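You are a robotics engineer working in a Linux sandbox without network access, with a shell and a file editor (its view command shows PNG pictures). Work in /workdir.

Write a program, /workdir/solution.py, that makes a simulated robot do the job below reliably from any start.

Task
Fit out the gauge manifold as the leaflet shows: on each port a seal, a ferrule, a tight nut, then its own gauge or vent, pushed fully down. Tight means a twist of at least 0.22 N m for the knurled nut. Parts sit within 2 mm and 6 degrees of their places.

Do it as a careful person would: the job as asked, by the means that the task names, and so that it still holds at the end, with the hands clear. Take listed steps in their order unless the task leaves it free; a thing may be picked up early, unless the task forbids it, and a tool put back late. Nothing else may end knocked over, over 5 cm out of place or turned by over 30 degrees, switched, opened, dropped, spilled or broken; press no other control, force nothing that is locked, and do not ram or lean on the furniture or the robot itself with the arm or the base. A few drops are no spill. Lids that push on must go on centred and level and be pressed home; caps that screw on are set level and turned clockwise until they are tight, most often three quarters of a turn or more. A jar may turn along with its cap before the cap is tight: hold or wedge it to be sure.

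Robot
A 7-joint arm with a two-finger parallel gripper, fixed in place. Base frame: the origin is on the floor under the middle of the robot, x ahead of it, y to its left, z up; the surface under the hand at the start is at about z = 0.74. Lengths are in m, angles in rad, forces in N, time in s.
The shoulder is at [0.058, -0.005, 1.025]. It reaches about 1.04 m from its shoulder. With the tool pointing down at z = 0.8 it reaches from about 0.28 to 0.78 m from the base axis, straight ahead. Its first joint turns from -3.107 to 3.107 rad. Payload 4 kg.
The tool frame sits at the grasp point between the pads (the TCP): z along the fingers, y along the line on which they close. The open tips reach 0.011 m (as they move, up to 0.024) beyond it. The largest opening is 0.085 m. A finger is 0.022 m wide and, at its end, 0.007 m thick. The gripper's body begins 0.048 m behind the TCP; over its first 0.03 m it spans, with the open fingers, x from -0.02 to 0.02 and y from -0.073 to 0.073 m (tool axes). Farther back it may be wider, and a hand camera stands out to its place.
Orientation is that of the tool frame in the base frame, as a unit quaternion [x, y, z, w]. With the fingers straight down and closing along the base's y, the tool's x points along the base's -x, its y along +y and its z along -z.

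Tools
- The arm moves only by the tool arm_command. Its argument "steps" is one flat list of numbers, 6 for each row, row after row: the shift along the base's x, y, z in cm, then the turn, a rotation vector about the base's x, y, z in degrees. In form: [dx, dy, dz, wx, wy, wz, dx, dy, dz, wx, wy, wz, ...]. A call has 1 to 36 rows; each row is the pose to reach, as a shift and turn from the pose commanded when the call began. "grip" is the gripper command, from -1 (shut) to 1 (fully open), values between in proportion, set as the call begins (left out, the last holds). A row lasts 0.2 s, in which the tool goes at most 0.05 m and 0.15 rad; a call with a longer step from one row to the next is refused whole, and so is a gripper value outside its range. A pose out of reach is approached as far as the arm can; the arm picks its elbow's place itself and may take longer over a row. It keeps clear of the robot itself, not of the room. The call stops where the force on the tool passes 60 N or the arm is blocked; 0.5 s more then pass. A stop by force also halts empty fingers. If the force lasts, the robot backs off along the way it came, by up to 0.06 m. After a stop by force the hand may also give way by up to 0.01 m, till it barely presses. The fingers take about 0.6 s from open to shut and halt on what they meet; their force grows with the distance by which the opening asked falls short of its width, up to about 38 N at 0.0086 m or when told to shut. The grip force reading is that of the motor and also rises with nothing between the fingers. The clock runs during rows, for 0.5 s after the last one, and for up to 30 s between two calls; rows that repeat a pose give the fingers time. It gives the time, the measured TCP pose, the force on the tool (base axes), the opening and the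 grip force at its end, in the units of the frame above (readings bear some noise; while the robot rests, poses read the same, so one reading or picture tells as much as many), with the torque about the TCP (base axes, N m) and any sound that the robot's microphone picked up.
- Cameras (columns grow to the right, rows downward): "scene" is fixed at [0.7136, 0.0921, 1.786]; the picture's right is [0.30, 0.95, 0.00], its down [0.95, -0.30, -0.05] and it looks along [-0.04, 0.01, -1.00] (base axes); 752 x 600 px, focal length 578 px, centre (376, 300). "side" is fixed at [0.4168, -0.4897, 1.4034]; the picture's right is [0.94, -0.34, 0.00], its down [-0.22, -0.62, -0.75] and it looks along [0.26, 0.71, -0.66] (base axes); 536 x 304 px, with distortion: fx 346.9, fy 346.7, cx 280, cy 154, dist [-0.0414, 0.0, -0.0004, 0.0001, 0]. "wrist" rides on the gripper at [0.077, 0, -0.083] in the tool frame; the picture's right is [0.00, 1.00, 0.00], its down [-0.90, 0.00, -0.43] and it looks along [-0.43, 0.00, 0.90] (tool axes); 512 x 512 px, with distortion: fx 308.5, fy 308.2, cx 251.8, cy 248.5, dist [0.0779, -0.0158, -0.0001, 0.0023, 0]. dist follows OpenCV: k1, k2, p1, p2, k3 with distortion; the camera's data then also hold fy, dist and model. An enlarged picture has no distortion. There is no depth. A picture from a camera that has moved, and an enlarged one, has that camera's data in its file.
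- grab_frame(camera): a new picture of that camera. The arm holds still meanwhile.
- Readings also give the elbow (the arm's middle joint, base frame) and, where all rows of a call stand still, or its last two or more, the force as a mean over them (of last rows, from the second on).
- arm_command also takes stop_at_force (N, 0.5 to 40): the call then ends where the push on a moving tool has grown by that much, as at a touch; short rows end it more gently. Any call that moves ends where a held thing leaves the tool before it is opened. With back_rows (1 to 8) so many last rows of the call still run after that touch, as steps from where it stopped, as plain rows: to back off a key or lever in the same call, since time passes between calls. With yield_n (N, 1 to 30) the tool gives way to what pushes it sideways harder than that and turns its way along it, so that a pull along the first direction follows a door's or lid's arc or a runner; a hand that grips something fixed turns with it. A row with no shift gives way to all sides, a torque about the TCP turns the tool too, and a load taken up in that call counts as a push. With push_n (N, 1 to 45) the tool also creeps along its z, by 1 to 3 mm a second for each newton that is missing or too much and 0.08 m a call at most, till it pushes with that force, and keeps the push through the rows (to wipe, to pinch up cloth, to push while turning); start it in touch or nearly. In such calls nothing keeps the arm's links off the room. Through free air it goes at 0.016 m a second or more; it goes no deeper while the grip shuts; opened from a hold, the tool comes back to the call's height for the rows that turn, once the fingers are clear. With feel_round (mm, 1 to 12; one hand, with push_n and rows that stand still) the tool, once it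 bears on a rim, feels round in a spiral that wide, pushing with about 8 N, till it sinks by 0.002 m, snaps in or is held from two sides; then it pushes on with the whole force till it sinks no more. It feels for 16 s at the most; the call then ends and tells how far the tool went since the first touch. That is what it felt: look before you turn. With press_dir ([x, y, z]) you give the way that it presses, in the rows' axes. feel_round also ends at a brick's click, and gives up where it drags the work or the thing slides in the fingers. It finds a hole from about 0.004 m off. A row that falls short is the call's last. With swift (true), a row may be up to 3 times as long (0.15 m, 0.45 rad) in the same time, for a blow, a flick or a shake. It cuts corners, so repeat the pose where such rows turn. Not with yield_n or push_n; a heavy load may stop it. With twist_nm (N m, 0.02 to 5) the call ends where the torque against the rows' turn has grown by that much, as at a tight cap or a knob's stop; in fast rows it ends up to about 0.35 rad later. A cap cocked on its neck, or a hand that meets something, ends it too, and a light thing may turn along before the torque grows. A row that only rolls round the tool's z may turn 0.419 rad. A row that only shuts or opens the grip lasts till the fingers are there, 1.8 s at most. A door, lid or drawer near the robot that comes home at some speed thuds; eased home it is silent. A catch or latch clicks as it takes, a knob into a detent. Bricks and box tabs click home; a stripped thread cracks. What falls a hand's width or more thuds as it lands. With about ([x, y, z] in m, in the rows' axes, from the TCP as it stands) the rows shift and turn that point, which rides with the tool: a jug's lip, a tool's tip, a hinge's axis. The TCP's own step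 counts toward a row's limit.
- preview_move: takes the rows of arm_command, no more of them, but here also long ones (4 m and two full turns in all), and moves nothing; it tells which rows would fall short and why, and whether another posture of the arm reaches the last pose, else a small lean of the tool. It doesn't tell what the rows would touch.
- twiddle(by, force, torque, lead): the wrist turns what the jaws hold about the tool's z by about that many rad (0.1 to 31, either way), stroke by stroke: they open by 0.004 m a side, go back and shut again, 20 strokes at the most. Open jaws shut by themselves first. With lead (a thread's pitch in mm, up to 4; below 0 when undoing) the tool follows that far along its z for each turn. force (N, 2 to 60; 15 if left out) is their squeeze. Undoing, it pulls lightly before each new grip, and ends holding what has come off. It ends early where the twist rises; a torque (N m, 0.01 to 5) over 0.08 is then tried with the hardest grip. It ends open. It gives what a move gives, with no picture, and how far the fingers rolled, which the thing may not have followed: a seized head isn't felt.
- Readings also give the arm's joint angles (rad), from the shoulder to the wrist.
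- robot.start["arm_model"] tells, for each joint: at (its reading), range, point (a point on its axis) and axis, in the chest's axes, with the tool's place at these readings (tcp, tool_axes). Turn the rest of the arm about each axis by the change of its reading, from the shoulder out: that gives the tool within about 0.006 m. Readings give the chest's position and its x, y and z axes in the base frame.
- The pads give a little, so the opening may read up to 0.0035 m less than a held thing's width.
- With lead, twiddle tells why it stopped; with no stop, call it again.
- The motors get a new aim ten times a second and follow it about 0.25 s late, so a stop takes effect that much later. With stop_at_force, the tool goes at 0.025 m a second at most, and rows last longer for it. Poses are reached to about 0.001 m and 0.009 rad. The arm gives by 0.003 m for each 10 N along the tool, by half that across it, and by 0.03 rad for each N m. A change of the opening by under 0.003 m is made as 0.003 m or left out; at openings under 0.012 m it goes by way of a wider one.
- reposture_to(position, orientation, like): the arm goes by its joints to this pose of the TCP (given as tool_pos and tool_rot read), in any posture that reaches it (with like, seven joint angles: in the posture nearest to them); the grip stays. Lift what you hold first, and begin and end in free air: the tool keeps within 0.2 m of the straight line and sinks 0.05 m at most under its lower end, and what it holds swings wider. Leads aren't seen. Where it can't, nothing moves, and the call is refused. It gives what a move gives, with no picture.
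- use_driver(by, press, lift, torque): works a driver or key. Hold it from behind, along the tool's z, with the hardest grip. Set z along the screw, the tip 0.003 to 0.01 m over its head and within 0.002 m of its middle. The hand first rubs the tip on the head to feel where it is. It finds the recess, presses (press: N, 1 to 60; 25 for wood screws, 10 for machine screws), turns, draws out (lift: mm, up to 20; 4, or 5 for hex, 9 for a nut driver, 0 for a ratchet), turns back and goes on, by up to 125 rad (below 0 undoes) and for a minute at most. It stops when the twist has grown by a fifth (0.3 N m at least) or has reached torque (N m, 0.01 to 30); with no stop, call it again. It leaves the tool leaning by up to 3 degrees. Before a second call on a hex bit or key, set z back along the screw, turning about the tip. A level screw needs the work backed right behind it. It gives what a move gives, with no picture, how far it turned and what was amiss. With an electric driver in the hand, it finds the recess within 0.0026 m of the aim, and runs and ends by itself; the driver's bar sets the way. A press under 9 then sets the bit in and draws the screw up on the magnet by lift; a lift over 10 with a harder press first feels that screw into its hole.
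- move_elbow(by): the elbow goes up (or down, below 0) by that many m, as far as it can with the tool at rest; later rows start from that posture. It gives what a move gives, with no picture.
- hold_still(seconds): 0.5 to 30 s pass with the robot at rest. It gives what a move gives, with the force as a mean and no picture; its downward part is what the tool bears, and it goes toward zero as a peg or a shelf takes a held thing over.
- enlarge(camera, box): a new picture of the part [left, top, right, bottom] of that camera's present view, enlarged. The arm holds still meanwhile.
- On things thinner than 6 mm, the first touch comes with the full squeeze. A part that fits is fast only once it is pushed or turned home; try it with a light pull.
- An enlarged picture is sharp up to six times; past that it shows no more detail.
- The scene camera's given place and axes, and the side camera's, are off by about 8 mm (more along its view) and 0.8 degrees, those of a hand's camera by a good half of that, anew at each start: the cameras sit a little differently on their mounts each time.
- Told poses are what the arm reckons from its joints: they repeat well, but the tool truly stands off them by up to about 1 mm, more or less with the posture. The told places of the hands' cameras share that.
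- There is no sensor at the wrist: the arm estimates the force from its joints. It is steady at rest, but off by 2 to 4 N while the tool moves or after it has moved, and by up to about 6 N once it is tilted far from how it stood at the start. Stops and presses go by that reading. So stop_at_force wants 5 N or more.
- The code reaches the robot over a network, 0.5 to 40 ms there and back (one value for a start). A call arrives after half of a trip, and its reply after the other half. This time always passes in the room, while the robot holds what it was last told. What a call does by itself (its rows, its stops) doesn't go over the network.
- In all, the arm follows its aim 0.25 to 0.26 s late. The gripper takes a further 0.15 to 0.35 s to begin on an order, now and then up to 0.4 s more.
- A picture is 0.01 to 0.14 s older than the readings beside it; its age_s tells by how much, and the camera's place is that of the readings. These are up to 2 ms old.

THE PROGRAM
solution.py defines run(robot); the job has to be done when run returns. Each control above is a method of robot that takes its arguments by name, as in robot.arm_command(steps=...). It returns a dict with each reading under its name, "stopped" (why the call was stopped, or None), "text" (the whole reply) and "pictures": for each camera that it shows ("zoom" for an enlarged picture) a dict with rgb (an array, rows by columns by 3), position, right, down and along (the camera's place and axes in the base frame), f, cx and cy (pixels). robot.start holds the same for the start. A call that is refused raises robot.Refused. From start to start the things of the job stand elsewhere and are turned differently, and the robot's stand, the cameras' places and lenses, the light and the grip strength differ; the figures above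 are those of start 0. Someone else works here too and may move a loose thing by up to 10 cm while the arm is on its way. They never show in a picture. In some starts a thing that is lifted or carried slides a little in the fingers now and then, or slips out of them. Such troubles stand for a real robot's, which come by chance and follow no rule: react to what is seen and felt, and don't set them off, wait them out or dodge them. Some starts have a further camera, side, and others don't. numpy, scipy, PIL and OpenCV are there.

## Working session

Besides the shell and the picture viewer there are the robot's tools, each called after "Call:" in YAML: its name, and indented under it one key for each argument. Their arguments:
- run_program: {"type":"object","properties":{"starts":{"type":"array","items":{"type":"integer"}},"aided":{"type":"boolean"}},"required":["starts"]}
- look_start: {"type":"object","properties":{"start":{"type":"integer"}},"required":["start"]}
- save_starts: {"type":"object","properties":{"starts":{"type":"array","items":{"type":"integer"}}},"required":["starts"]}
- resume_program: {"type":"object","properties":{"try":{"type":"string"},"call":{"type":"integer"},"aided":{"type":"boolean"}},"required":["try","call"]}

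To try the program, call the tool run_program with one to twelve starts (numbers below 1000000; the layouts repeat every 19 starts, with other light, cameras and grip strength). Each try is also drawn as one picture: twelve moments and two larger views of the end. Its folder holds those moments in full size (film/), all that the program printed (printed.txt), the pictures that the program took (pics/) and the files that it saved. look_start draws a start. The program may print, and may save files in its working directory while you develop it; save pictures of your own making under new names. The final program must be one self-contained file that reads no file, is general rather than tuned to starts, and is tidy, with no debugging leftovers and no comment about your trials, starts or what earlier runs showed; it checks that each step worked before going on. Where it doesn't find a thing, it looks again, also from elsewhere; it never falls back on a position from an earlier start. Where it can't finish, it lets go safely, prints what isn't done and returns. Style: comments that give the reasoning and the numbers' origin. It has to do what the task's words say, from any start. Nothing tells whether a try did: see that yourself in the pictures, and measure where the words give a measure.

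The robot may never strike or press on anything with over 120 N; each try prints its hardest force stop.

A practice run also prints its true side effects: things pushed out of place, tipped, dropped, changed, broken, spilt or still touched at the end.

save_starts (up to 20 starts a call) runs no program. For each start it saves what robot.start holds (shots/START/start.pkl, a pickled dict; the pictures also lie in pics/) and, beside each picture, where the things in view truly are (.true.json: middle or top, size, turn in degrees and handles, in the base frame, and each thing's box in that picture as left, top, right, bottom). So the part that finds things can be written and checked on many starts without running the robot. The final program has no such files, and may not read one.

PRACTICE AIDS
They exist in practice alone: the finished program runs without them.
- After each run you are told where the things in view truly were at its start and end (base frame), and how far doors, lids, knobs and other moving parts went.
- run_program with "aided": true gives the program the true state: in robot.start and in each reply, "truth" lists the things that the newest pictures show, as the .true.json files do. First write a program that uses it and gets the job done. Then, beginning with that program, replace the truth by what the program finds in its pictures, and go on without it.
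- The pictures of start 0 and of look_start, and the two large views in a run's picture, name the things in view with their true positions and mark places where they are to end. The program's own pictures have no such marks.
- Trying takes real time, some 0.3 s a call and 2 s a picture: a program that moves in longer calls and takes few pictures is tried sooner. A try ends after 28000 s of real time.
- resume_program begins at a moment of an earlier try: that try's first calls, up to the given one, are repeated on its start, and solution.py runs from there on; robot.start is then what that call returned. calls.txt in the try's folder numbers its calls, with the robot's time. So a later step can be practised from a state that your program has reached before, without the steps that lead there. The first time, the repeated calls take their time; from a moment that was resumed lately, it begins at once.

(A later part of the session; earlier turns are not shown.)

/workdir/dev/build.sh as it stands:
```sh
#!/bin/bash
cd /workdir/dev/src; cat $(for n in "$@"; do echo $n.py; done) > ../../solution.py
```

Call:
run_program:
  starts: [1006,169,170,174]
  aided: true

```text
start 1006: the program ran to its end; ended at 301 s after 182 calls; force stops 0; side effects: none; picture: runs/062_start1006/film.png
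truly, at the start (base frame, m): rubber seal middle [0.701, -0.187, 0.757], turned -102.0 degrees; brass ferrule middle [0.516, 0.282, 0.745], turned 55.0 degrees; thermal gauge middle [0.877, 0.398, 0.794], turned 172.0 degrees; rubber seal middle [0.713, -0.129, 0.757], turned -102.0 degrees; brass ferrule middle [0.473, 0.198, 0.745], turned 87.0 degrees; thermocouple gauge middle [0.717, 0.548, 0.793], turned -31.0 degrees; rubber seal middle [0.642, -0.175, 0.757], turned -102.0 degrees; brass ferrule middle [0.484, 0.392, 0.745], turned 139.0 degrees; cold cathode gauge middle [0.564, 0.197, 0.795], turned -106.0 degrees; rubber seal middle [0.655, -0.117, 0.757], turned -102.0 degrees; brass ferrule middle [0.805, 0.418, 0.745], turned 121.0 degrees; vent fitting middle [0.722, 0.137, 0.786], turned -58.0 degrees; knurled nut middle [0.579, 0.106, 0.749], turned 151.0 degrees; knurled nut middle [0.791, -0.284, 0.749], turned 143.0 degrees; knurled nut middle [0.567, -0.133, 0.749], turned 129.0 degrees; knurled nut middle [0.507, 0.058, 0.749], turned 46.0 degrees
truly, at the end (base frame, m): rubber seal middle [0.701, -0.187, 0.757], turned -102.0 degrees; brass ferrule middle [0.516, 0.282, 0.745], turned 55.0 degrees; thermal gauge middle [0.877, 0.398, 0.794], turned 172.0 degrees; rubber seal middle [0.713, -0.129, 0.757], turned -102.0 degrees; brass ferrule middle [0.473, 0.198, 0.745], turned 87.0 degrees; thermocouple gauge middle [0.627, 0.546, 0.793], turned -41.0 degrees; rubber seal middle [0.642, -0.175, 0.757], turned -102.0 degrees; brass ferrule middle [0.484, 0.392, 0.745], turned 139.0 degrees; cold cathode gauge middle [0.564, 0.197, 0.795], turned -106.0 degrees; rubber seal middle [0.655, -0.117, 0.757], turned -102.0 degrees; brass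 ferrule middle [0.805, 0.418, 0.745], turned 121.0 degrees; vent fitting middle [0.583, 0.551, 0.786], turned -28.0 degrees; knurled nut middle [0.579, 0.106, 0.749], turned 151.0 degrees; knurled nut middle [0.791, -0.284, 0.749], turned 143.0 degrees; knurled nut middle [0.567, -0.133, 0.749], turned 129.0 degrees; knurled nut middle [0.507, 0.058, 0.749], turned 46.0 degrees
calls 182 wall 259

start 169: the program ran to its end; ended at 228 s after 132 calls; force stops 0; side effects: none; picture: runs/062_start169/film.png
truly, at the start (base frame, m): rubber seal middle [0.617, -0.231, 0.757], turned -76.0 degrees; brass ferrule middle [0.533, 0.052, 0.745], turned -138.0 degrees; thermal gauge middle [0.483, 0.49, 0.794], turned 121.0 degrees; rubber seal middle [0.603, -0.173, 0.757], turned -76.0 degrees; brass ferrule middle [0.678, 0.031, 0.745], turned -115.0 degrees; thermocouple gauge middle [0.667, 0.264, 0.793], turned 170.0 degrees; rubber seal middle [0.559, -0.245, 0.757], turned -76.0 degrees; brass ferrule middle [0.651, 0.107, 0.745], turned -83.0 degrees; cold cathode gauge middle [0.386, 0.378, 0.795], turned 75.0 degrees; rubber seal middle [0.545, -0.187, 0.757], turned -76.0 degrees; brass ferrule middle [0.444, -0.05, 0.745], turned -47.0 degrees; vent fitting middle [0.442, 0.145, 0.786], turned -105.0 degrees; knurled nut middle [0.407, -0.122, 0.749], turned -1.0 degrees; knurled nut middle [0.675, 0.201, 0.749], turned 51.0 degrees; knurled nut middle [0.76, -0.244, 0.749], turned 58.0 degrees; knurled nut middle [0.502, -0.322, 0.749], turned 78.0 degrees
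truly, at the end (base frame, m): rubber seal middle [0.617, -0.231, 0.757], turned -76.0 degrees; brass ferrule middle [0.533, 0.052, 0.745], turned -138.0 degrees; thermal gauge middle [0.483, 0.49, 0.794], turned 121.0 degrees; rubber seal middle [0.603, -0.173, 0.757], turned -76.0 degrees; brass ferrule middle [0.678, 0.031, 0.745], turned -115.0 degrees; thermocouple gauge middle [0.719, -0.357, 0.793], turned 46.0 degrees; rubber seal middle [0.559, -0.245, 0.757], turned -76.0 degrees; brass ferrule middle [0.651, 0.107, 0.745], turned -83.0 degrees; cold cathode gauge middle [0.386, 0.378, 0.795], turned 75.0 degrees; rubber seal middle [0.545, -0.187, 0.757], turned -76.0 degrees; brass ferrule middle [0.444, -0.05, 0.745], turned -47.0 degrees; vent fitting middle [0.575, 0.453, 0.786], turned -45.0 degrees; knurled nut middle [0.407, -0.122, 0.749], turned -1.0 degrees; knurled nut middle [0.675, 0.201, 0.749], turned 51.0 degrees; knurled nut middle [0.76, -0.244, 0.749], turned 58.0 degrees; knurled nut middle [0.502, -0.322, 0.749], turned 78.0 degrees
calls 132 wall 199

start 170: the program ran to its end; ended at 270 s after 168 calls; force stops 0; side effects: none; picture: runs/062_start170/film.png
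truly, at the start (base frame, m): rubber seal middle [0.701, -0.187, 0.757], turned -102.0 degrees; brass ferrule middle [0.516, 0.282, 0.745], turned 55.0 degrees; thermal gauge middle [0.877, 0.398, 0.794], turned 172.0 degrees; rubber seal middle [0.713, -0.129, 0.757], turned -102.0 degrees; brass ferrule middle [0.473, 0.198, 0.745], turned 87.0 degrees; thermocouple gauge middle [0.717, 0.548, 0.793], turned -31.0 degrees; rubber seal middle [0.642, -0.175, 0.757], turned -102.0 degrees; brass ferrule middle [0.484, 0.392, 0.745], turned 139.0 degrees; cold cathode gauge middle [0.564, 0.197, 0.795], turned -106.0 degrees; rubber seal middle [0.655, -0.117, 0.757], turned -102.0 degrees; brass ferrule middle [0.805, 0.418, 0.745], turned 121.0 degrees; vent fitting middle [0.722, 0.137, 0.786], turned -58.0 degrees; knurled nut middle [0.579, 0.106, 0.749], turned 151.0 degrees; knurled nut middle [0.791, -0.284, 0.749], turned 143.0 degrees; knurled nut middle [0.567, -0.133, 0.749], turned 129.0 degrees; knurled nut middle [0.507, 0.058, 0.749], turned 46.0 degrees
truly, at the end (base frame, m): rubber seal middle [0.701, -0.187, 0.757], turned -102.0 degrees; brass ferrule middle [0.516, 0.282, 0.745], turned 55.0 degrees; thermal gauge middle [0.877, 0.398, 0.794], turned 172.0 degrees; rubber seal middle [0.713, -0.129, 0.757], turned -102.0 degrees; brass ferrule middle [0.473, 0.198, 0.745], turned 87.0 degrees; thermocouple gauge middle [0.64, 0.501, 0.793], turned -43.0 degrees; rubber seal middle [0.642, -0.175, 0.757], turned -102.0 degrees; brass ferrule middle [0.484, 0.392, 0.745], turned 139.0 degrees; cold cathode gauge middle [0.564, 0.197, 0.795], turned -106.0 degrees; rubber seal middle [0.655, -0.117, 0.757], turned -102.0 degrees; brass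 ferrule middle [0.805, 0.418, 0.745], turned 121.0 degrees; vent fitting middle [0.56, 0.564, 0.786], turned -38.0 degrees; knurled nut middle [0.579, 0.106, 0.749], turned 151.0 degrees; knurled nut middle [0.791, -0.284, 0.749], turned 143.0 degrees; knurled nut middle [0.567, -0.133, 0.749], turned 129.0 degrees; knurled nut middle [0.507, 0.058, 0.749], turned 46.0 degrees
calls 168 wall 234

start 174: the program ran to its end; ended at 288 s after 164 calls; force stops 0; side effects: none; picture: runs/062_start174/film.png
truly, at the start (base frame, m): rubber seal middle [0.357, -0.568, 0.757], turned -114.0 degrees; brass ferrule middle [0.44, -0.596, 0.745], turned -49.0 degrees; thermal gauge middle [0.844, -0.1, 0.794], turned 40.0 degrees; rubber seal middle [0.381, -0.514, 0.757], turned -114.0 degrees; brass ferrule middle [0.663, -0.26, 0.745], turned -14.0 degrees; thermocouple gauge middle [0.506, -0.257, 0.793], turned -128.0 degrees; rubber seal middle [0.302, -0.544, 0.757], turned -114.0 degrees; brass ferrule middle [0.503, -0.17, 0.745], turned 84.0 degrees; cold cathode gauge middle [0.614, -0.118, 0.795], turned -138.0 degrees; rubber seal middle [0.326, -0.489, 0.757], turned -114.0 degrees; brass ferrule middle [0.677, 0.014, 0.745], turned 135.0 degrees; vent fitting middle [0.6, -0.395, 0.786], turned -26.0 degrees; knurled nut middle [0.475, -0.321, 0.749], turned 120.0 degrees; knurled nut middle [0.403, -0.253, 0.749], turned -31.0 degrees; knurled nut middle [0.344, -0.369, 0.749], turned 110.0 degrees; knurled nut middle [0.256, -0.398, 0.749], turned -4.0 degrees
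truly, at the end (base frame, m): rubber seal middle [0.357, -0.568, 0.757], turned -114.0 degrees; brass ferrule middle [0.44, -0.596, 0.745], turned -49.0 degrees; thermal gauge middle [0.844, -0.1, 0.794], turned 40.0 degrees; rubber seal middle [0.381, -0.514, 0.757], turned -114.0 degrees; brass ferrule middle [0.663, -0.26, 0.745], turned -14.0 degrees; thermocouple gauge middle [0.217, -0.649, 0.793], turned 103.0 degrees; rubber seal middle [0.302, -0.544, 0.757], turned -114.0 degrees; brass ferrule middle [0.503, -0.17, 0.745], turned 84.0 degrees; cold cathode gauge middle [0.614, -0.118, 0.795], turned -138.0 degrees; rubber seal middle [0.326, -0.489, 0.757], turned -114.0 degrees; brass ferrule middle [0.677, 0.014, 0.745], turned 135.0 degrees; vent fitting middle [0.78, 0.011, 0.786], turned -2.0 degrees; knurled nut middle [0.475, -0.321, 0.749], turned 120.0 degrees; knurled nut middle [0.403, -0.253, 0.749], turned -31.0 degrees; knurled nut middle [0.344, -0.369, 0.749], turned 110.0 degrees; knurled nut middle [0.256, -0.398, 0.749], turned -4.0 degrees
calls 164 wall 243
```

```bash
cd /workdir && grep -E "CHECK|confirm|unseen|TROUBLE|STOP|glimpse" runs/062_start*/log.txt | sed 's/runs.062_start//; s/.log.txt//; s/array//g' | cut -c1-200
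```

```text
1006:[34] confirm thermocouple gauge [0.7379 0.5549 0.7556] False [(([0.8158, 0.5554, 0.7398]), 0.53), (([0.7936, 0.547 , 0.7556]), 0.56)]
1006:[40] glimpse thermocouple gauge [0.7139 0.5373 0.7923]
1006:[43] CHECK start thermocouple gauge ok [0.717 0.548 0.793] 0 [ 0.437  -0.033   0.0532] (([0.7157, 0.5488, 0.7923]), np.True_)
1006:[45] unseen thermocouple gauge
1006:[48] confirm thermocouple gauge [0.7157 0.5488 0.7923] True [(([0.7155, 0.5489, 0.7398]), 3.28)]
1006:[78] confirm thermocouple gauge [0.5889 0.5503 0.7923] True [(([0.5889, 0.5505, 0.7398]), 3.31)]
1006:[79] CHECK moved thermocouple gauge ok [0.59  0.55  0.793] 0 [0.439  0.094  0.0532] (([0.5889, 0.5505, 0.7923]), np.True_)
1006:[81] unseen thermocouple gauge
1006:[107] confirm thermocouple gauge [0.6404 0.3231 0.7923] True [(([0.6402, 0.3227, 0.7398]), 2.45)]
1006:[108] CHECK moved thermocouple gauge ok [0.642 0.322 0.793] 0 [0.211  0.042  0.0532] (([0.6402, 0.3227, 0.7923]), np.True_)
1006:[130] CHECK moved thermocouple gauge ok [0.642 0.322 0.793] 0 [0.211  0.042  0.0532] (([0.64  , 0.3231, 0.7923]), np.True_)
1006:[132] unseen thermocouple gauge
1006:[135] confirm thermocouple gauge [0.64   0.3231 0.7923] True [(([0.6404, 0.3223, 0.7398]), 2.45)]
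1006:[159] confirm thermocouple gauge [0.642  0.5534 0.7556] False [(([0.6815, 0.5254, 0.7398]), 0.67), (([0.6971, 0.5275, 0.7556]), 0.47)]
1006:[166] confirm thermocouple gauge [0.6344 0.5555 0.7556] False [(([0.6544, 0.5572, 0.7398]), 0.67), (([0.6845, 0.5322, 0.7556]), 0.4)]
1006:[178] glimpse thermocouple gauge [0.6392 0.5412 0.7923]
1006:[181] CHECK moved thermocouple gauge ok [0.627 0.546 0.793] 0 [0.435  0.057  0.0532] (([0.6259, 0.5461, 0.7923]), np.True_)
169:[38] CHECK start thermocouple gauge ok [0.667 0.264 0.793] 0 [ 0.205  -0.0809  0.0526] (([0.6683, 0.2631, 0.7929]), np.True_)
169:[62] confirm thermocouple gauge [0.6014 0.2695 0.7929] True [(([0.602 , 0.2693, 0.7404]), 2.87)]
169:[63] CHECK moved thermocouple gauge ok [0.601 0.27  0.793] 0 [ 0.211  -0.0149  0.0526] (([0.602 , 0.2693, 0.7929]), np.True_)
169:[87] CHECK moved thermocouple gauge ok [0.558 0.493 0.793] 0 [0.434  0.0281 0.0526] (([0.5592, 0.4934, 0.7929]), np.True_)
169:[109] CHECK moved thermocouple gauge ok [0.558 0.493 0.793] 0 [0.434  0.0281 0.0526] (([0.5592, 0.4934, 0.7929]), np.True_)
169:[131] CHECK moved thermocouple gauge ok [ 0.719 -0.357  0.793] 0 [-0.416  -0.133   0.0526] (([ 0.7201, -0.3571,  0.7929]), np.True_)
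170:[42] confirm thermocouple gauge [0.719  0.5468 0.7924] True [(([0.7189, 0.5465, 0.7399]), 3.49)]
170:[43] CHECK start thermocouple gauge ok [0.717 0.548 0.793] 0 [ 0.4398 -0.0295  0.0531] (([0.7189, 0.5465, 0.7924]), np.True_)
170:[45] unseen thermocouple gauge
170:[48] confirm thermocouple gauge [0.7189 0.5465 0.7924] True [(([0.7187, 0.5465, 0.7399]), 3.39)]
170:[78] confirm thermocouple gauge [0.6796 0.5412 0.7924] True [(([0.6797, 0.5418, 0.7399]), 3.33)]
170:[79] CHECK moved thermocouple gauge ok [0.678 0.543 0.793] 0 [0.4346 0.0095 0.0531] (([0.6797, 0.5418, 0.7924]), np.True_)
170:[81] unseen thermocouple gauge
170:[84] confirm thermocouple gauge [0.6797 0.5418 0.7924] True [(([0.6797, 0.5416, 0.7399]), 3.27)]
170:[108] confirm thermocouple gauge [0.6479 0.5565 0.7557] False [(([0.7256, 0.5554, 0.7399]), 0.75), (([0.7002, 0.5455, 0.7557]), 0.58)]
170:[115] confirm thermocouple gauge [0.6268 0.5524 0.7924] True [(([0.6272, 0.552 , 0.7399]), 3.38)]
170:[116] CHECK moved thermocouple gauge ok [0.625 0.553 0.793] 0 [0.4444 0.0626 0.0531] (([0.6272, 0.552 , 0.7924]), np.True_)
170:[138] CHECK moved thermocouple gauge ok [0.625 0.553 0.793] 0 [0.4444 0.0626 0.0531] (([0.6272, 0.552 , 0.7924]), np.True_)
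170:[140] unseen thermocouple gauge
170:[143] confirm thermocouple gauge [0.6272 0.552  0.7924] True [(([0.6273, 0.5518, 0.7399]), 3.44)]
170:[167] CHECK moved thermocouple gauge ok [0.64  0.501 0.793] 0 [0.3924 0.0473 0.0531] (([0.6417, 0.4996, 0.7924]), np.True_)
174:[36] CHECK start thermocouple gauge ok [ 0.506 -0.257  0.793] 0 [0.0654 0.0946 0.0528] (([ 0.5064, -0.2557,  0.7927]), np.True_)
174:[77] glimpse thermocouple gauge [ 0.8297 -0.0326  0.7927]
174:[80] confirm thermocouple gauge [ 0.8297 -0.0326  0.7927] True [(([ 0.8452, -0.0386,  0.7402]), 2.46)]
174:[81] CHECK moved thermocouple gauge ok [ 0.846 -0.04   0.793] 0 [0.4591 0.0072 0.0528] (([ 0.8452, -0.0386,  0.7927]), np.True_)
174:[83] unseen thermocouple gauge
174:[86] confirm thermocouple gauge [ 0.8452 -0.0386  0.7927] True [(([ 0.8454, -0.0384,  0.7402]), 3.19)]
174:[113] glimpse thermocouple gauge [ 0.6865 -0.2148  0.7927]
174:[116] confirm thermocouple gauge [ 0.6865 -0.2148  0.7927] True [(([ 0.679 , -0.2193,  0.7402]), 2.59)]
174:[117] CHECK moved thermocouple gauge ok [ 0.679 -0.22   0.793] 0 [ 0.2138 -0.0017  0.0528] (([ 0.679 , -0.2193,  0.7927]), np.True_)
174:[139] CHECK moved thermocouple gauge ok [ 0.679 -0.22   0.793] 0 [ 0.2138 -0.0017  0.0528] (([ 0.679 , -0.2193,  0.7927]), np.True_)
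174:[163] CHECK moved thermocouple gauge ok [ 0.217 -0.649  0.793] 0 [-0.4162  0.0224  0.0528] (([ 0.2181, -0.6483,  0.7927]), np.True_)
```

```bash
cd /workdir; ls dev dev/src; wc -l dev/src/*; cat dev/b.sh; cat dev/final.py
```

```text
dev:
b.sh
ba0.py
base0.py
base1.py
build.sh
cal.pkl
calls.py
cat.py
drops.py
ds.py
e1.py
e10.py
e2.py
e3.py
e4.py
e5.py
e6.py
e7.py
e8.py
e9.py
ed.py
final.py
fixed.pkl
hand.py
holds.py
lg.sh
lib.py
mont.py
prof.py
q.py
r.sh
sim.py
sim2.py
sim3.py
src
src_026
src_029
src_034
src_035
src_036
src_038
src_039
src_051
src_053
src_055
src_058
strays.pkl
sum.py
t1.py
t10.py
t11.py
t12.py
t13.py
t14.py
t15.py
t16.py
t17.py
t18.py
t19.py
t2.py
t20.py
t21.py
t22.py
t23.py
t24.py
t25.py
t26.py
t27.py
t28.py
t29.py
t3.py
t30.py
t31.py
t32.py
t33.py
t34.py
t35.py
t36.py
t37.py
t38.py
t4.py
t5.py
t6.py
t7.py
t8.py
t9.py
unused.py
vis0.py

dev/src:
a_head.py
b_vision.py
c_world.py
d_arm.py
e_plan.py
f_job.py
rec.py
x1.py
x10.py
x11.py
x12.py
x13.py
x14.py
x15.py
x16.py
x17.py
x18.py
x19.py
x2.py
x3.py
x4.py
x5.py
x6.py
x7.py
x8.py
x9.py
   227 dev/src/a_head.py
   402 dev/src/b_vision.py
   243 dev/src/c_world.py
   210 dev/src/d_arm.py
   159 dev/src/e_plan.py
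   781 dev/src/f_job.py
    64 dev/src/rec.py
    16 dev/src/x1.py
    35 dev/src/x10.py
    15 dev/src/x11.py
    10 dev/src/x12.py
     6 dev/src/x13.py
     8 dev/src/x14.py
    11 dev/src/x15.py
     7 dev/src/x16.py
    35 dev/src/x17.py
    21 dev/src/x18.py
    32 dev/src/x19.py
     2 dev/src/x2.py
    26 dev/src/x3.py
    10 dev/src/x4.py
    31 dev/src/x5.py
    12 dev/src/x6.py
    16 dev/src/x7.py
    17 dev/src/x8.py
     8 dev/src/x9.py
  2404 total
#!/bin/bash
/workdir/dev/build.sh a_head b_vision c_world d_arm e_plan f_job "$@" rec; python3 -m pyflakes /workdir/solution.py 2>/dev/null; python3 -c "exec(open('/workdir/solution.py').read())"
"""Builds the final solution.py: no recorder, no #DEV lines."""
import re,sys
text=''.join(open(f'/workdir/dev/src/{n}.py').read() for n in 'a_head b_vision c_world d_arm e_plan f_job'.split())
out=[]; depth=None
for line in text.split('\n'):
    if line.endswith('#DEV1'): depth=len(line)-len(line.lstrip()); continue
    if line.endswith('#DEV'): continue
    if depth is not None:
        if len(line)-len(line.lstrip())>depth: line=line[4:]
        else: depth=None
    out.append(line)
text='\n'.join(out).rstrip()+'\n'
text=re.sub(r'\n{2,}(# -{20,})',r'\n\n\n\1',text)
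assert 'DEV' not in text and 'log(' not in text and 'dbg(' not in text
dest=sys.argv[1] if len(sys.argv)>1 else '/workdir/solution.py'
open(dest,'w').write(text); exec(text,{}); print(dest,text.count('\n'),'lines; longest',max(map(len,text.split('\n'))))
```

```bash
cd /workdir; grep -n "def confirm" -A70 dev/src/*.py | cut -d- -f3- | head -130
```

```text
dev/src/f_job.py:205:    def confirm(self, thing):
        """Finds a gauge anew from straight above: at a slant, a standing one can pass for one that
        lies with its stem in the same place. Where its colours don't stand out, its edges decide."""
        shape, bench = thing.shape, self.bench
        bench.things = [other for other in bench.things if other is not thing]
        self.look_about(thing.middle)
        if not bench.loose(shape):
            view = self.arm.look(thing.middle, 0.1)
            fits = [fit_shape(view, shape, resting(shape, thing.pose.p, bench.table), sideways(MM, 30))]
            if not thing.upright:
                fits.append(fit_shape(view, shape, thing.pose, on_table(MM, 6, 2 * DEG, 4)))
            pose, score = max(fits, key=lambda fit: fit[1])
            log('confirm', shape.name, thing.middle, thing.upright, [(p.p, round(float(s), 2)) for p, s in fits]) #DEV
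            dbg(view, shape, pose, 1.0, thing.pose) #DEV
            if score > CLEAR and bench.clearance(part_corners(shape, pose)) > -8 * MM:   # a nut is round too
                bench.things.append(Thing(shape, pose))
        for found in bench.loose(shape):
            found.score = max(found.score, SURE)

    def find_stray(self, shape):
        """A ring that lies askew is known only by its colour and size. Gives the first such patch
        that shows from two sides, or else any, in a list."""
        bench, earlier = self.bench, []
        for x, y, yaw in SEARCH_VIEWS:
            self.view_from(bench.manifold([x, y, 0]), 0.36, yaw, 22)
            strays = [stray for tile in self.arm.tiles() for stray in bench.strays(tile, shape)
                      if sum(gap(stray.middle, point) < 0.02 for point in self.false_alarms) < 2]
            for stray in strays:
                if any(gap(stray.middle, other.middle) < 0.015 for other in earlier):
                    return [stray]
            earlier += strays
        return earlier[:1]

    # ---- taking a part

    def seat(self, shape, port):
        return Pose.level(self.bench.ports[port] + UP * (SEAT[shape] + SEAL_DROP * (shape is SEAL)))

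    def hover_over(self, shape, seat, ignore, near):
        """Goes over the part that is best taken (or the one `near` a point), and looks whether
        all is still as it was. Gives the plan for it."""
        arm, bench = self.arm, self.bench
        for looks in range(6):
            things = [thing for thing in bench.loose(shape) if not thing.askew]
            if not things:
                break
            if near is not None:
                things = [min(things, key=lambda thing: gap(thing.middle, near))]
            plan = best_plan(bench, things, seat, ignore, arm.pose)
            if plan is None:
                raise NoRoom(f"there is no room to take the {shape.name}")
            log('plan', shape.name, plan.thing.middle, 'tilt', plan.tilt / DEG, 'higher', plan.higher * 1000, 'room', plan.pick.room * 1000, plan.put.room * 1000, 'cost', plan.cost) #DEV
            if looks and gap(plan.pick.hover.p, arm.pose.p) < 0.03:
                return plan
            self.travel(plan.pick.hover, grip=arm.grip_value(open_width(shape) + 0.02))
            bench.update(arm.look())
            if shape in GAUGES and not looks and plan.thing in bench.things:   # it was not seen anew
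                log('unseen', shape.name) #DEV
                self.confirm(plan.thing)
        raise Trouble(f"the {shape.name} does not stay where it is seen")

    def measure(self, thing):
        """Measures a loose part closely."""
        shape = thing.shape
        view = self.arm.look(thing.middle, shape.radius + shape.height / 2 + 0.008)
        ways = sideways(0.5 * MM, 10) if thing.upright else on_table(0.8 * MM, 5, 2 * DEG, 3)
        pose, score = fit_shape(view, shape, thing.pose, ways)
        log('measure', shape.name, pose.p, (pose.p - thing.pose.p) * 1000, score, fit_gauge(view, shape, pose, MM, 1)[1] if shape in GAUGES else '') #DEV
        dbg(view, shape, pose, 1.0, thing.pose) #DEV
        if score < CLEAR or (shape is NUT and upended(view, pose)):
            self.doubt(thing)
```

```bash
cd /workdir; sed -n 1,420p dev/src/f_job.py
```

```text
# --------------------------------------------------------------------------------------- job

TABLE = 0.74                   # as the task gives it; the calibration refines it
TOUCH = 7                      # N; the force reading is off by up to 4 N in motion
# The height of each part's foot over its port's foot when it is home; the nut's is before it is turned.
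SEAT = {SEAL: 13 * MM, FERRULE: 17 * MM, NUT: 17 * MM, **dict.fromkeys(GAUGES, 0.0)}
SEAL_DROP = 8 * MM             # the seal is let go with the tips just over the rim, and falls in
NUT_HOME = 12 * MM
TIGHTEN = "tightening"
STEPS = [(SEAL, FERRULE, NUT, TIGHTEN, gauge) for gauge in GAUGES]
PITCH = 1.4 * MM
# Views for the calibration: the first of two ports, distance, yaw and tilt in degrees.
CALIBRATION_VIEWS = ((2, 0.33, 0, 25), (2, 0.2, 0, 25), (2, 0.2, 90, 20), (1, 0.2, -90, 20), (1, 0.21, -30, 0),
                     (0, 0.2, 45, 40))
# Where a search looks, in the manifold's frame, and its yaw in degrees: each bit of mat shows twice.
SEARCH_VIEWS = ((0, -0.06, 0), (-0.25, 0.03, 0), (0.3, 0.03, 0), (0, 0.15, 0), (0.2, 0.28, 0), (-0.2, 0.28, 0),
                (-0.15, -0.1, 60), (0.15, -0.1, -60), (0.42, -0.1, 0), (0.38, 0.25, 0), (0, 0.3, 0),
                (-0.36, 0.2, 0), (-0.38, -0.1, 0))


class Fitter:
    """Does the job, step by step. `held` is the part in the fingers, `hold` the tool's pose in its frame."""

    def __init__(self, robot):
        self.robot = robot
        self.arm = Arm(robot)
        self.bench = None
        self.held = self.hold = None
        self.done = set()     # (step, port), once it is checked
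        self.missing = 0      # how many parts the last search left unaccounted for
        self.false_alarms = []   # where a close look found no ring
        self.retreat = None   # while the hand is down at something: the two poses that lead back up

    # ---- getting about

    def spheres(self):
        return loaded(self.arm.width, self.held, self.hold)

    def go_home(self, azimuth):
        """Puts the elbow up, over the table's near edge, with the camera looking straight down."""
        place = np.append(SHOULDER[:2] + 0.45 * turn(UP * azimuth)[:2, 0], 1.1)
        self.arm.reposture(Pose(place, attitude(azimuth, 25 * DEG)))

    def travel(self, goal, **options):
        """Goes to the goal over the top of everything, as low as leaves 15 mm of room."""
        arm, spheres = self.arm, self.spheres()
        for height in CRUISE + np.array([0, 0.03, 0.06, 0.1, 0.15, 0.2]):
            a, b = (raised(pose, spheres, self.bench.table + height - 2 * MM) for pose in (arm.pose, goal))
            across = [between(a, b, share) for share in np.linspace(0, 1, 30)]
            if (self.bench.clearance(np.array([pose(spheres[0]) for pose in across]), spheres[1]).min() > 15 * MM
                    and min(lowest(pose, spheres) for pose in across) > self.bench.table + CRUISE - 8 * MM):
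                break
        else:
            raise Trouble("no free way")
        rows = rows_between(a, b, between)
        if np.linalg.norm(a.p - arm.pose.p) > MM:
            rows = rows_between(arm.pose, a, straight) + rows
        if np.linalg.norm(b.p - goal.p) > MM:
            rows += rows_between(b, goal, straight)
        self.expect_free(arm.follow(rows, **options))
        log('travel', height, 'err', (arm.pose.p - goal.p) * 1000, 'q', arm.joints.round(2), posture(goal).round(2)) #DEV

    @staticmethod
    def expect_free(stopped):
        if stopped:
            raise Trouble(stopped)

    def descend(self, goal, slow=8 * MM, pace=MM, force=TOUCH):
        """Goes straight to the goal, the last stretch at `pace` a row; tells whether it touched."""
        arm = self.arm
        length = max(np.linalg.norm(goal.p - arm.pose.p), MM)
        left = np.append(np.arange(length - 3 * MM, slow, -3 * MM), np.arange(min(slow, length - pace), 0, -pace))
        stopped = arm.follow([straight(goal, arm.pose, rest / length) for rest in left] + [goal], stop_at_force=force)
        log('descend', (arm.pose.p - goal.p) * 1000, np.array(arm.reply['ft_force']), stopped or '') #DEV
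        return stopped

    def bear_on(self, top, yaw):
        """Presses with the shut fingers where a top should be; gives how much higher they bear."""
        goal = Pose(top + UP * tip_length(0), attitude(yaw))
        above = goal.shifted(UP * 0.04)
        self.travel(above, grip=-1)
        self.retreat = [above, raised(above, self.spheres(), self.bench.table + CRUISE)]
        self.descend(goal.shifted(-UP * 6 * MM), slow=0.024, pace=1.5 * MM, force=15)
        return self.arm.pose.p[2] - goal.p[2]

    # ---- finding things

    def view_from(self, target, distance, yaw, tilt):
        """Aims the camera at the target, with less tilt where the wrist would be too straight."""
        poses = [raised(camera_pose(target, distance, bearing(target) + yaw * DEG, (tilt - less) * DEG),
                        self.spheres(), self.bench.table + CRUISE) for less in range(0, 31, 5)]
        self.travel(next((pose for pose in poses if strain(pose) < 0.7), poses[0]))

    def look_about(self, point):
        """Aims a little short of the point, since the fingers hide the near part of the picture."""
        short = point - 0.04 * unit((point - SHOULDER) * [1, 1, 0])
        self.view_from(np.append(short[:2], self.bench.table), 0.34, 0, 22)
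        self.bench.update(self.arm.look())

    def find_bench(self):
        """The scene camera tells where to look first; the hand camera has the last word."""
        hint = find_manifold(View(self.robot.start["pictures"]["scene"]), TABLE)
        for azimuth in ([bearing(hint.p)] if hint else []) + list(np.array([0, -40, 40, -80, 80, -20, 20]) * DEG):
            self.go_home(azimuth)
            manifold = find_manifold(self.arm.look(), TABLE)
            if manifold:
                self.bench = Bench(manifold)
                return
        raise Trouble("the manifold is not to be seen")

    def calibrate(self):
        """Finds the camera's true place on the hand, and the manifold's, from the ports seen from
        several sides. Only bearings count: a ring's size is a poor measure of its distance."""
        shots = []
        for first, distance, yaw, tilt in CALIBRATION_VIEWS:
            rims = np.array(self.bench.ports) + UP * PORT.height
            self.view_from(rims[first:first + 2].mean(0), distance, yaw, tilt)
            shots += [(port, self.arm.look(rims[port], 0.034)) for port in (first, first + 1)]

        def sighting(port, view, x, step, count, depths):
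            view.camera = view.told * Pose(x[:3], turn(x[3:6]))
            foot = Pose.level(x[6:9], x[9])(PORT_FEET[port])
            u, v, ray = sight_lines(view, foot + UP * PORT.height)
            ways = [slide(u, step, count), slide(v, step, count), slide(ray, 6 * MM, depths)]
            pose, _ = fit_shape(view, PORT, Pose.level(foot), ways if depths else ways[:2])
            return port, view.told, view.camera.local(pose(UP * PORT.height)), np.array([u, v])

        def misses(x, table):   # in units of what is to be expected: 0.2 mm, and the task's 5 mm and 0.5 degrees
            rims = Pose.level(x[6:9], x[9])(PORT_FEET + UP * PORT.height)
            mount = Pose(x[:3], turn(x[3:6]))
            off = [across @ ((told * mount)(seen) - rims[port]) for port, told, seen, across in sightings]
            return np.concatenate([np.ravel(off) / (0.2 * MM), x[:3] / (5 * MM), x[3:6] / 0.008,
                                   [(x[8] - table) / (0.02 * MM)]])

        # The unknowns x are the camera's shift and turn, and the manifold's place and yaw.
        # The camera's height on the hand and the table's height pass for each other. The task gives
        # the latter roughly; a touch then gives it as the arm reckons it, which may be 1 mm off.
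        x = np.concatenate([self.arm.mount, self.bench.manifold.p, [self.bench.manifold.yaw]])
        for rough, search in ((True, (0.6 * MM, 28, 2)), (False, (0.3 * MM, 4, 0))):
            table = TABLE if rough else self.feel_table(Pose.level(x[6:9], x[9]))
            sightings = [sighting(port, view, x, *search) for port, view in shots]
            x = least_squares(misses, x, x_scale=MM, loss="soft_l1", args=[table]).x
        log('cal', (x * 1000).round(2), 'miss', (misses(x, table)[:-7] * 0.2).round(1)) #DEV
        self.arm.mount, self.bench = x[:6], Bench(Pose.level(x[6:9], x[9]))
        return np.median(np.abs(misses(x, table)[:-7])) < 2

    def feel_table(self, manifold):
        """The table's height, by a touch on the bar between the middle ports, closing along it."""
        top = manifold(UP * BAR_TOP)
        height = self.bear_on(top, bearing(top) + wrap(2 * (manifold.yaw + np.pi / 2 - bearing(top))) / 2)
        self.withdraw()
        self.arm.grip(FULL_OPENING)   # shut fingers hide the middle of the picture
        log('touch', height * 1000) #DEV
        return manifold.p[2] + height if abs(height) < 3 * MM else TABLE

    def survey(self):
        """Looks over the whole mat, for the furniture and the loose parts."""
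        bench, views = self.bench, []
        for y in (0, 0.1, -0.1):   # much is white and square, but only the seals' board has ridges
            self.view_from(bench.manifold([-0.25, y, 0]), 0.46, 0, 36)
            views.append(self.arm.look())
            board, _ = find_square(views[-1:], BOARD_LOOK, bench.manifold * Pose.level([-0.28, 0, 0]))
            board, score = fit_ridges(self.arm.look(board.p, 0.08), board)
            if score > CLEAR:
                bench.board = board
                break
        for x, distance, tilt in ((0, 0.5, 32), (0.3, 0.46, 36)):
            self.view_from(bench.manifold([x, 0, 0]), distance, 0, tilt)
            views.append(self.arm.look())
        rack, score = find_square(views[-2:], RACK_LOOK, bench.manifold * Pose.level([0.3, 0, 0]))
        bench.rack = rack if score > 0.4 else None
        log('rack', score, rack.p) #DEV
        leaflet, score = find_leaflet(views, bench.manifold * Pose.level([0, -0.22, 0], np.pi))
        bench.leaflet = leaflet if score > 0.4 else None
        log('leaflet', score, leaflet.p, leaflet.yaw / DEG) #DEV
        for view in views:
            bench.update(view)
        spots = bench.manifold(lattice(np.arange(-0.3, 0.4, 0.02), np.arange(0.08, 0.25, 0.02), [0]))
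        bench.spots = np.array([spot for spot in spots if 0.42 < gap(spot, SHOULDER) < 0.68
                                and any(view.share(MAT, spot + circle(0.06)).mean() > 0.8 for view in views)])

    def search(self):
        """Looks from one side after another till all parts are accounted for: one that is not seen
        is also an obstacle that is not seen."""
        bench = self.bench
        for x, y, yaw in SEARCH_VIEWS:
            if bench.missing():
                self.view_from(bench.manifold([x, y, 0]), 0.36, yaw, 22)
                view = self.arm.look()
                bench.update(view)
                for guess in bench.glimpses(view)[:2]:
                    if not bench.loose(guess.shape):
                        log('glimpse', guess.shape.name, guess.middle) #DEV
                        self.confirm(guess)
            for thing in (thing for shape in GAUGES for thing in bench.loose(shape) if thing.score < SURE):
                self.confirm(thing)
        for shape in RINGS:
            if shape in bench.missing():
                bench.things += self.find_stray(shape)
        self.missing = len(bench.missing())
        log('search', [s.name for s in bench.missing()], [(t.shape.name, t.middle) for t in bench.things if t.askew]) #DEV

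    def confirm(self, thing):
        """Finds a gauge anew from straight above: at a slant, a standing one can pass for one that
        lies with its stem in the same place. Where its colours don't stand out, its edges decide."""
        shape, bench = thing.shape, self.bench
        bench.things = [other for other in bench.things if other is not thing]
        self.look_about(thing.middle)
        if not bench.loose(shape):
            view = self.arm.look(thing.middle, 0.1)
            fits = [fit_shape(view, shape, resting(shape, thing.pose.p, bench.table), sideways(MM, 30))]
            if not thing.upright:
                fits.append(fit_shape(view, shape, thing.pose, on_table(MM, 6, 2 * DEG, 4)))
            pose, score = max(fits, key=lambda fit: fit[1])
            log('confirm', shape.name, thing.middle, thing.upright, [(p.p, round(float(s), 2)) for p, s in fits]) #DEV
            dbg(view, shape, pose, 1.0, thing.pose) #DEV
            if score > CLEAR and bench.clearance(part_corners(shape, pose)) > -8 * MM:   # a nut is round too
                bench.things.append(Thing(shape, pose))
        for found in bench.loose(shape):
            found.score = max(found.score, SURE)

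    def find_stray(self, shape):
        """A ring that lies askew is known only by its colour and size. Gives the first such patch
        that shows from two sides, or else any, in a list."""
        bench, earlier = self.bench, []
        for x, y, yaw in SEARCH_VIEWS:
            self.view_from(bench.manifold([x, y, 0]), 0.36, yaw, 22)
            strays = [stray for tile in self.arm.tiles() for stray in bench.strays(tile, shape)
                      if sum(gap(stray.middle, point) < 0.02 for point in self.false_alarms) < 2]
            for stray in strays:
                if any(gap(stray.middle, other.middle) < 0.015 for other in earlier):
                    return [stray]
            earlier += strays
        return earlier[:1]

    # ---- taking a part

    def seat(self, shape, port):
        return Pose.level(self.bench.ports[port] + UP * (SEAT[shape] + SEAL_DROP * (shape is SEAL)))

    def hover_over(self, shape, seat, ignore, near):
        """Goes over the part that is best taken (or the one `near` a point), and looks whether
        all is still as it was. Gives the plan for it."""
        arm, bench = self.arm, self.bench
        for looks in range(6):
            things = [thing for thing in bench.loose(shape) if not thing.askew]
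            if not things:
                break
            if near is not None:
                things = [min(things, key=lambda thing: gap(thing.middle, near))]
            plan = best_plan(bench, things, seat, ignore, arm.pose)
            if plan is None:
                raise NoRoom(f"there is no room to take the {shape.name}")
            log('plan', shape.name, plan.thing.middle, 'tilt', plan.tilt / DEG, 'higher', plan.higher * 1000, 'room', plan.pick.room * 1000, plan.put.room * 1000, 'cost', plan.cost) #DEV
            if looks and gap(plan.pick.hover.p, arm.pose.p) < 0.03:
                return plan
            self.travel(plan.pick.hover, grip=arm.grip_value(open_width(shape) + 0.02))
            bench.update(arm.look())
            if shape in GAUGES and not looks and plan.thing in bench.things:   # it was not seen anew
                log('unseen', shape.name) #DEV
                self.confirm(plan.thing)
        raise Trouble(f"the {shape.name} does not stay where it is seen")

    def measure(self, thing):
        """Measures a loose part closely."""
        shape = thing.shape
        view = self.arm.look(thing.middle, shape.radius + shape.height / 2 + 0.008)
        ways = sideways(0.5 * MM, 10) if thing.upright else on_table(0.8 * MM, 5, 2 * DEG, 3)
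        pose, score = fit_shape(view, shape, thing.pose, ways)
        log('measure', shape.name, pose.p, (pose.p - thing.pose.p) * 1000, score, fit_gauge(view, shape, pose, MM, 1)[1] if shape in GAUGES else '') #DEV
        dbg(view, shape, pose, 1.0, thing.pose) #DEV
        if score < CLEAR or (shape is NUT and upended(view, pose)):
            self.doubt(thing)
            raise Trouble(f"the {shape.name} does not lie as it seemed to")
        thing.pose = pose

    def doubt(self, thing):
        """A gauge is struck off, to be found anew. A ring counts as askew, unless its place turns out bare."""
        thing.askew = True
        if thing.shape in GAUGES:
            self.bench.things.remove(thing)

    def take(self, shape, seat, ignore=(), near=None):
        """Picks a part up in such a way that it can be set down at `seat`."""
        arm = self.arm
        plan = self.hover_over(shape, seat, ignore, near)
        thing, pick = plan.thing, plan.pick
        hold = thing.pose.inverse() * pick.goal
        # A ring behind the manifold is measured from straight above, before the hand goes down.
        hidden = shape in RINGS and not self.bench.in_sight(thing, pick.above(CAMERA))
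        if hidden:
            log('hidden') #DEV
            self.view_from(thing.middle, 0.19, 0, 20)
            self.measure(thing)
            self.travel(pick.hover)
        rows = rows_between(arm.pose, pick.hover, between) + rows_between(pick.hover, pick.above, straight, 0.025)
        self.expect_free(arm.follow(rows, grip=arm.grip_value(open_width(shape))))
        self.retreat = [pick.above, pick.hover]
        if not hidden:
            self.measure(thing)
        goal = thing.pose * hold
        above = self.retreat[0] = pick.above.shifted(goal.p - pick.goal.p)
        if self.descend(goal, slow=4 * MM) and np.linalg.norm(arm.pose.p - goal.p) > 2 * MM:
            self.doubt(thing)
            raise Trouble(f"the fingers met something on the way to the {shape.name}")
        arm.grip(shut_width(shape) - 9 * MM)   # 9 mm short gives the full force
        log('grip', arm.width, arm.reply['gripper_force'], np.array(arm.reply['ft_force'])) #DEV
        self.held, self.hold = shape, thing.pose.inverse() * arm.pose
        if not self.holding():
            self.doubt(thing)
            raise Trouble(f"the fingers missed the {shape.name}")
        self.bench.things.remove(thing)
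        if gap(above.p, goal.p) > MM:
            arm.move(above, 2.5 * MM)
            log('drawn in', (arm.pose.p - above.p) * 1000, arm.reply['stopped']) #DEV
        self.withdraw()

    def holding(self):
        """The pads give by up to 3.5 mm."""
        return self.held is not None and -4.5 * MM < self.arm.width - shut_width(self.held) < 2.5 * MM

    def withdraw(self):
        """Goes back the way it came down."""
        (above, hover), self.retreat = self.retreat, None
        self.expect_free(self.arm.follow(rows_between(self.arm.pose, above, straight, 0.015)
                                         + rows_between(above, hover, straight, 0.03)))

    def check_hold(self):
        """Measures how the part sits in the fingers: it may have slid, or turned about their line."""
        arm, shape = self.arm, self.held
        if not self.holding():
            raise Trouble(f"the {shape.name} has slipped out")
        part = arm.pose * self.hold.inverse()
        view = arm.look(part(UP * shape.height / 2), shape.radius + shape.height / 2 + 0.01)
        across = arm.pose.R[:, 1]
        ahead = unit(np.cross(across, part.axis))
        centred = part.p - across * (across @ (part.p - arm.pose.p))
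        part = Pose(centred, np.array([ahead, across, np.cross(ahead, across)]).T)
        _, up, ray = sight_lines(view, part(UP * shape.height))
        if shape is SEAL:   # it can't have slid far down without falling out
            stretch, ways = np.array([1, 0.47, 1]), [slide(ahead, 0.4 * MM, 12), slide(across, 0.4 * MM, 3)]
        else:
            stretch, ways = 1.0, [slide(up, 0.4 * MM, 18), slide(across, 0.4 * MM, 3), slide(ray, 2 * MM, 3)]
        pose, score = fit_shape(view, shape, part, ways, stretch)
        # Seen along its axis, a part looks much the same when it is pitched; that takes clear proof.
        pitched, better = fit_shape(view, shape, part, ways + [swing(across, 2.5 * DEG, 5)], stretch)
        log('hold', shape.name, 'w', arm.width, (part.local(pose.p) * 1000).round(2), score, '|', (part.local(pitched.p) * 1000).round(2), 'pitch', np.degrees(np.arcsin(pitched.axis @ ahead)), better, 'tilt', np.arcsin(arm.pose.R[2, 0]) / DEG, true_hold(shape, part)) #DEV
        if better > 1.15 * score:
            pose = pitched
        dbg(view, shape, pose, stretch, part) #DEV
        self.hold = pose.inverse() * arm.pose

    # ---- setting a part down

    def look_over(self, hover):
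        """Stands back from a port, so that the camera looks down on it past the fingers."""
        back = hover.shifted(0.04 * unit(np.cross(hover.R[:, 1], UP)))
        self.travel(raised(back, self.spheres(), self.bench.table + CRUISE))

    def port_offset(self, port):
        """Where the port seems to be from here, less where it is: the arm's error in this posture."""
        arm, fitted = self.arm, self.bench.fitted[port]
        shape = NUT if NUT in fitted else PORT
        known = Pose.level(self.bench.ports[port] + UP * NUT_HOME * (shape is NUT))
        view = arm.look(known(UP * shape.height), 0.03)
        view.cover(part_corners(self.held, arm.pose * self.hold.inverse()))
        if FERRULE in fitted and shape is PORT:
            view.cover(part_corners(FERRULE, self.seat(FERRULE, port)))
        pose, score = fit_shape(view, shape, known, sideways(0.4 * MM, 5))
        log('port', port, shape.name, (pose.p - known.p) * 1000, score) #DEV
        dbg(view, shape, pose, 1.0, known) #DEV
        return pose.p - known.p if score > CLEAR else np.zeros(3)

    def approach(self, seat, ignore):
        approach = best_approach(self.bench, Thing(self.held, seat), self.hold, ignore, self.arm.pose)
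        if approach is None:
            raise NoRoom(f"there is no room to set the {self.held.name} down")
        return approach

    def come_down(self, approach):
        arm = self.arm
        self.expect_free(arm.follow(rows_between(arm.pose, approach.hover, between)
                                    + rows_between(approach.hover, approach.above, straight, 0.02)))
        self.retreat = [approach.above, approach.hover]

    def let_go(self):
        """The squeeze is eased off first, so that a seal slides down between the pads, level.
        The gripper makes a step of under 3 mm only by way of a wider opening."""
        self.arm.grip(self.arm.width + 3.5 * MM)
        self.arm.grip(open_width(self.held))
        self.held = None
        self.withdraw()

    def press_in(self, goal):
        """Lowers the held part to its place. A ring that lands on the rim stays 3 mm high, and then
        feels for the hole. A gauge need only be 10 mm into its nut: let go, it lines itself up."""
        arm, gauge = self.arm, self.held in GAUGES
        # Going on past its place by 3 mm, the arm's give presses it with 10 N.
        self.descend(goal.shifted(-UP * 3 * MM), slow=0.04 if gauge else 0.012, pace=1.5 * MM if gauge else MM)
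        log('short', (arm.pose.p[2] - goal.p[2]) * 1000) #DEV
        allowed = (20 if gauge else 2.2) * MM
        if self.holding() and arm.pose.p[2] - goal.p[2] > allowed:
            arm.feel_round(3 * MM, 10)
            log('feel', (arm.pose.p - goal.p) * 1000, arm.reply['stopped']) #DEV
        if not self.holding() or arm.pose.p[2] - goal.p[2] > allowed or gap(arm.pose.p, goal.p) > 5 * MM:
            raise Trouble(f"the {self.held.name} does not go in")

    def put(self, port):
        """Sets the held part on the port."""
        shape = self.held
        seat = self.seat(shape, port)
        self.look_over(self.approach(seat, [port]).hover)
        self.check_hold()
        seat = seat.shifted(self.port_offset(port))
        seat = seat.shifted(globals().get('OFFSET', np.zeros(3)) @ self.arm.pose.R.T) #DEV
        approach = self.approach(seat, [port])
        self.come_down(approach)
        if shape is SEAL:
```

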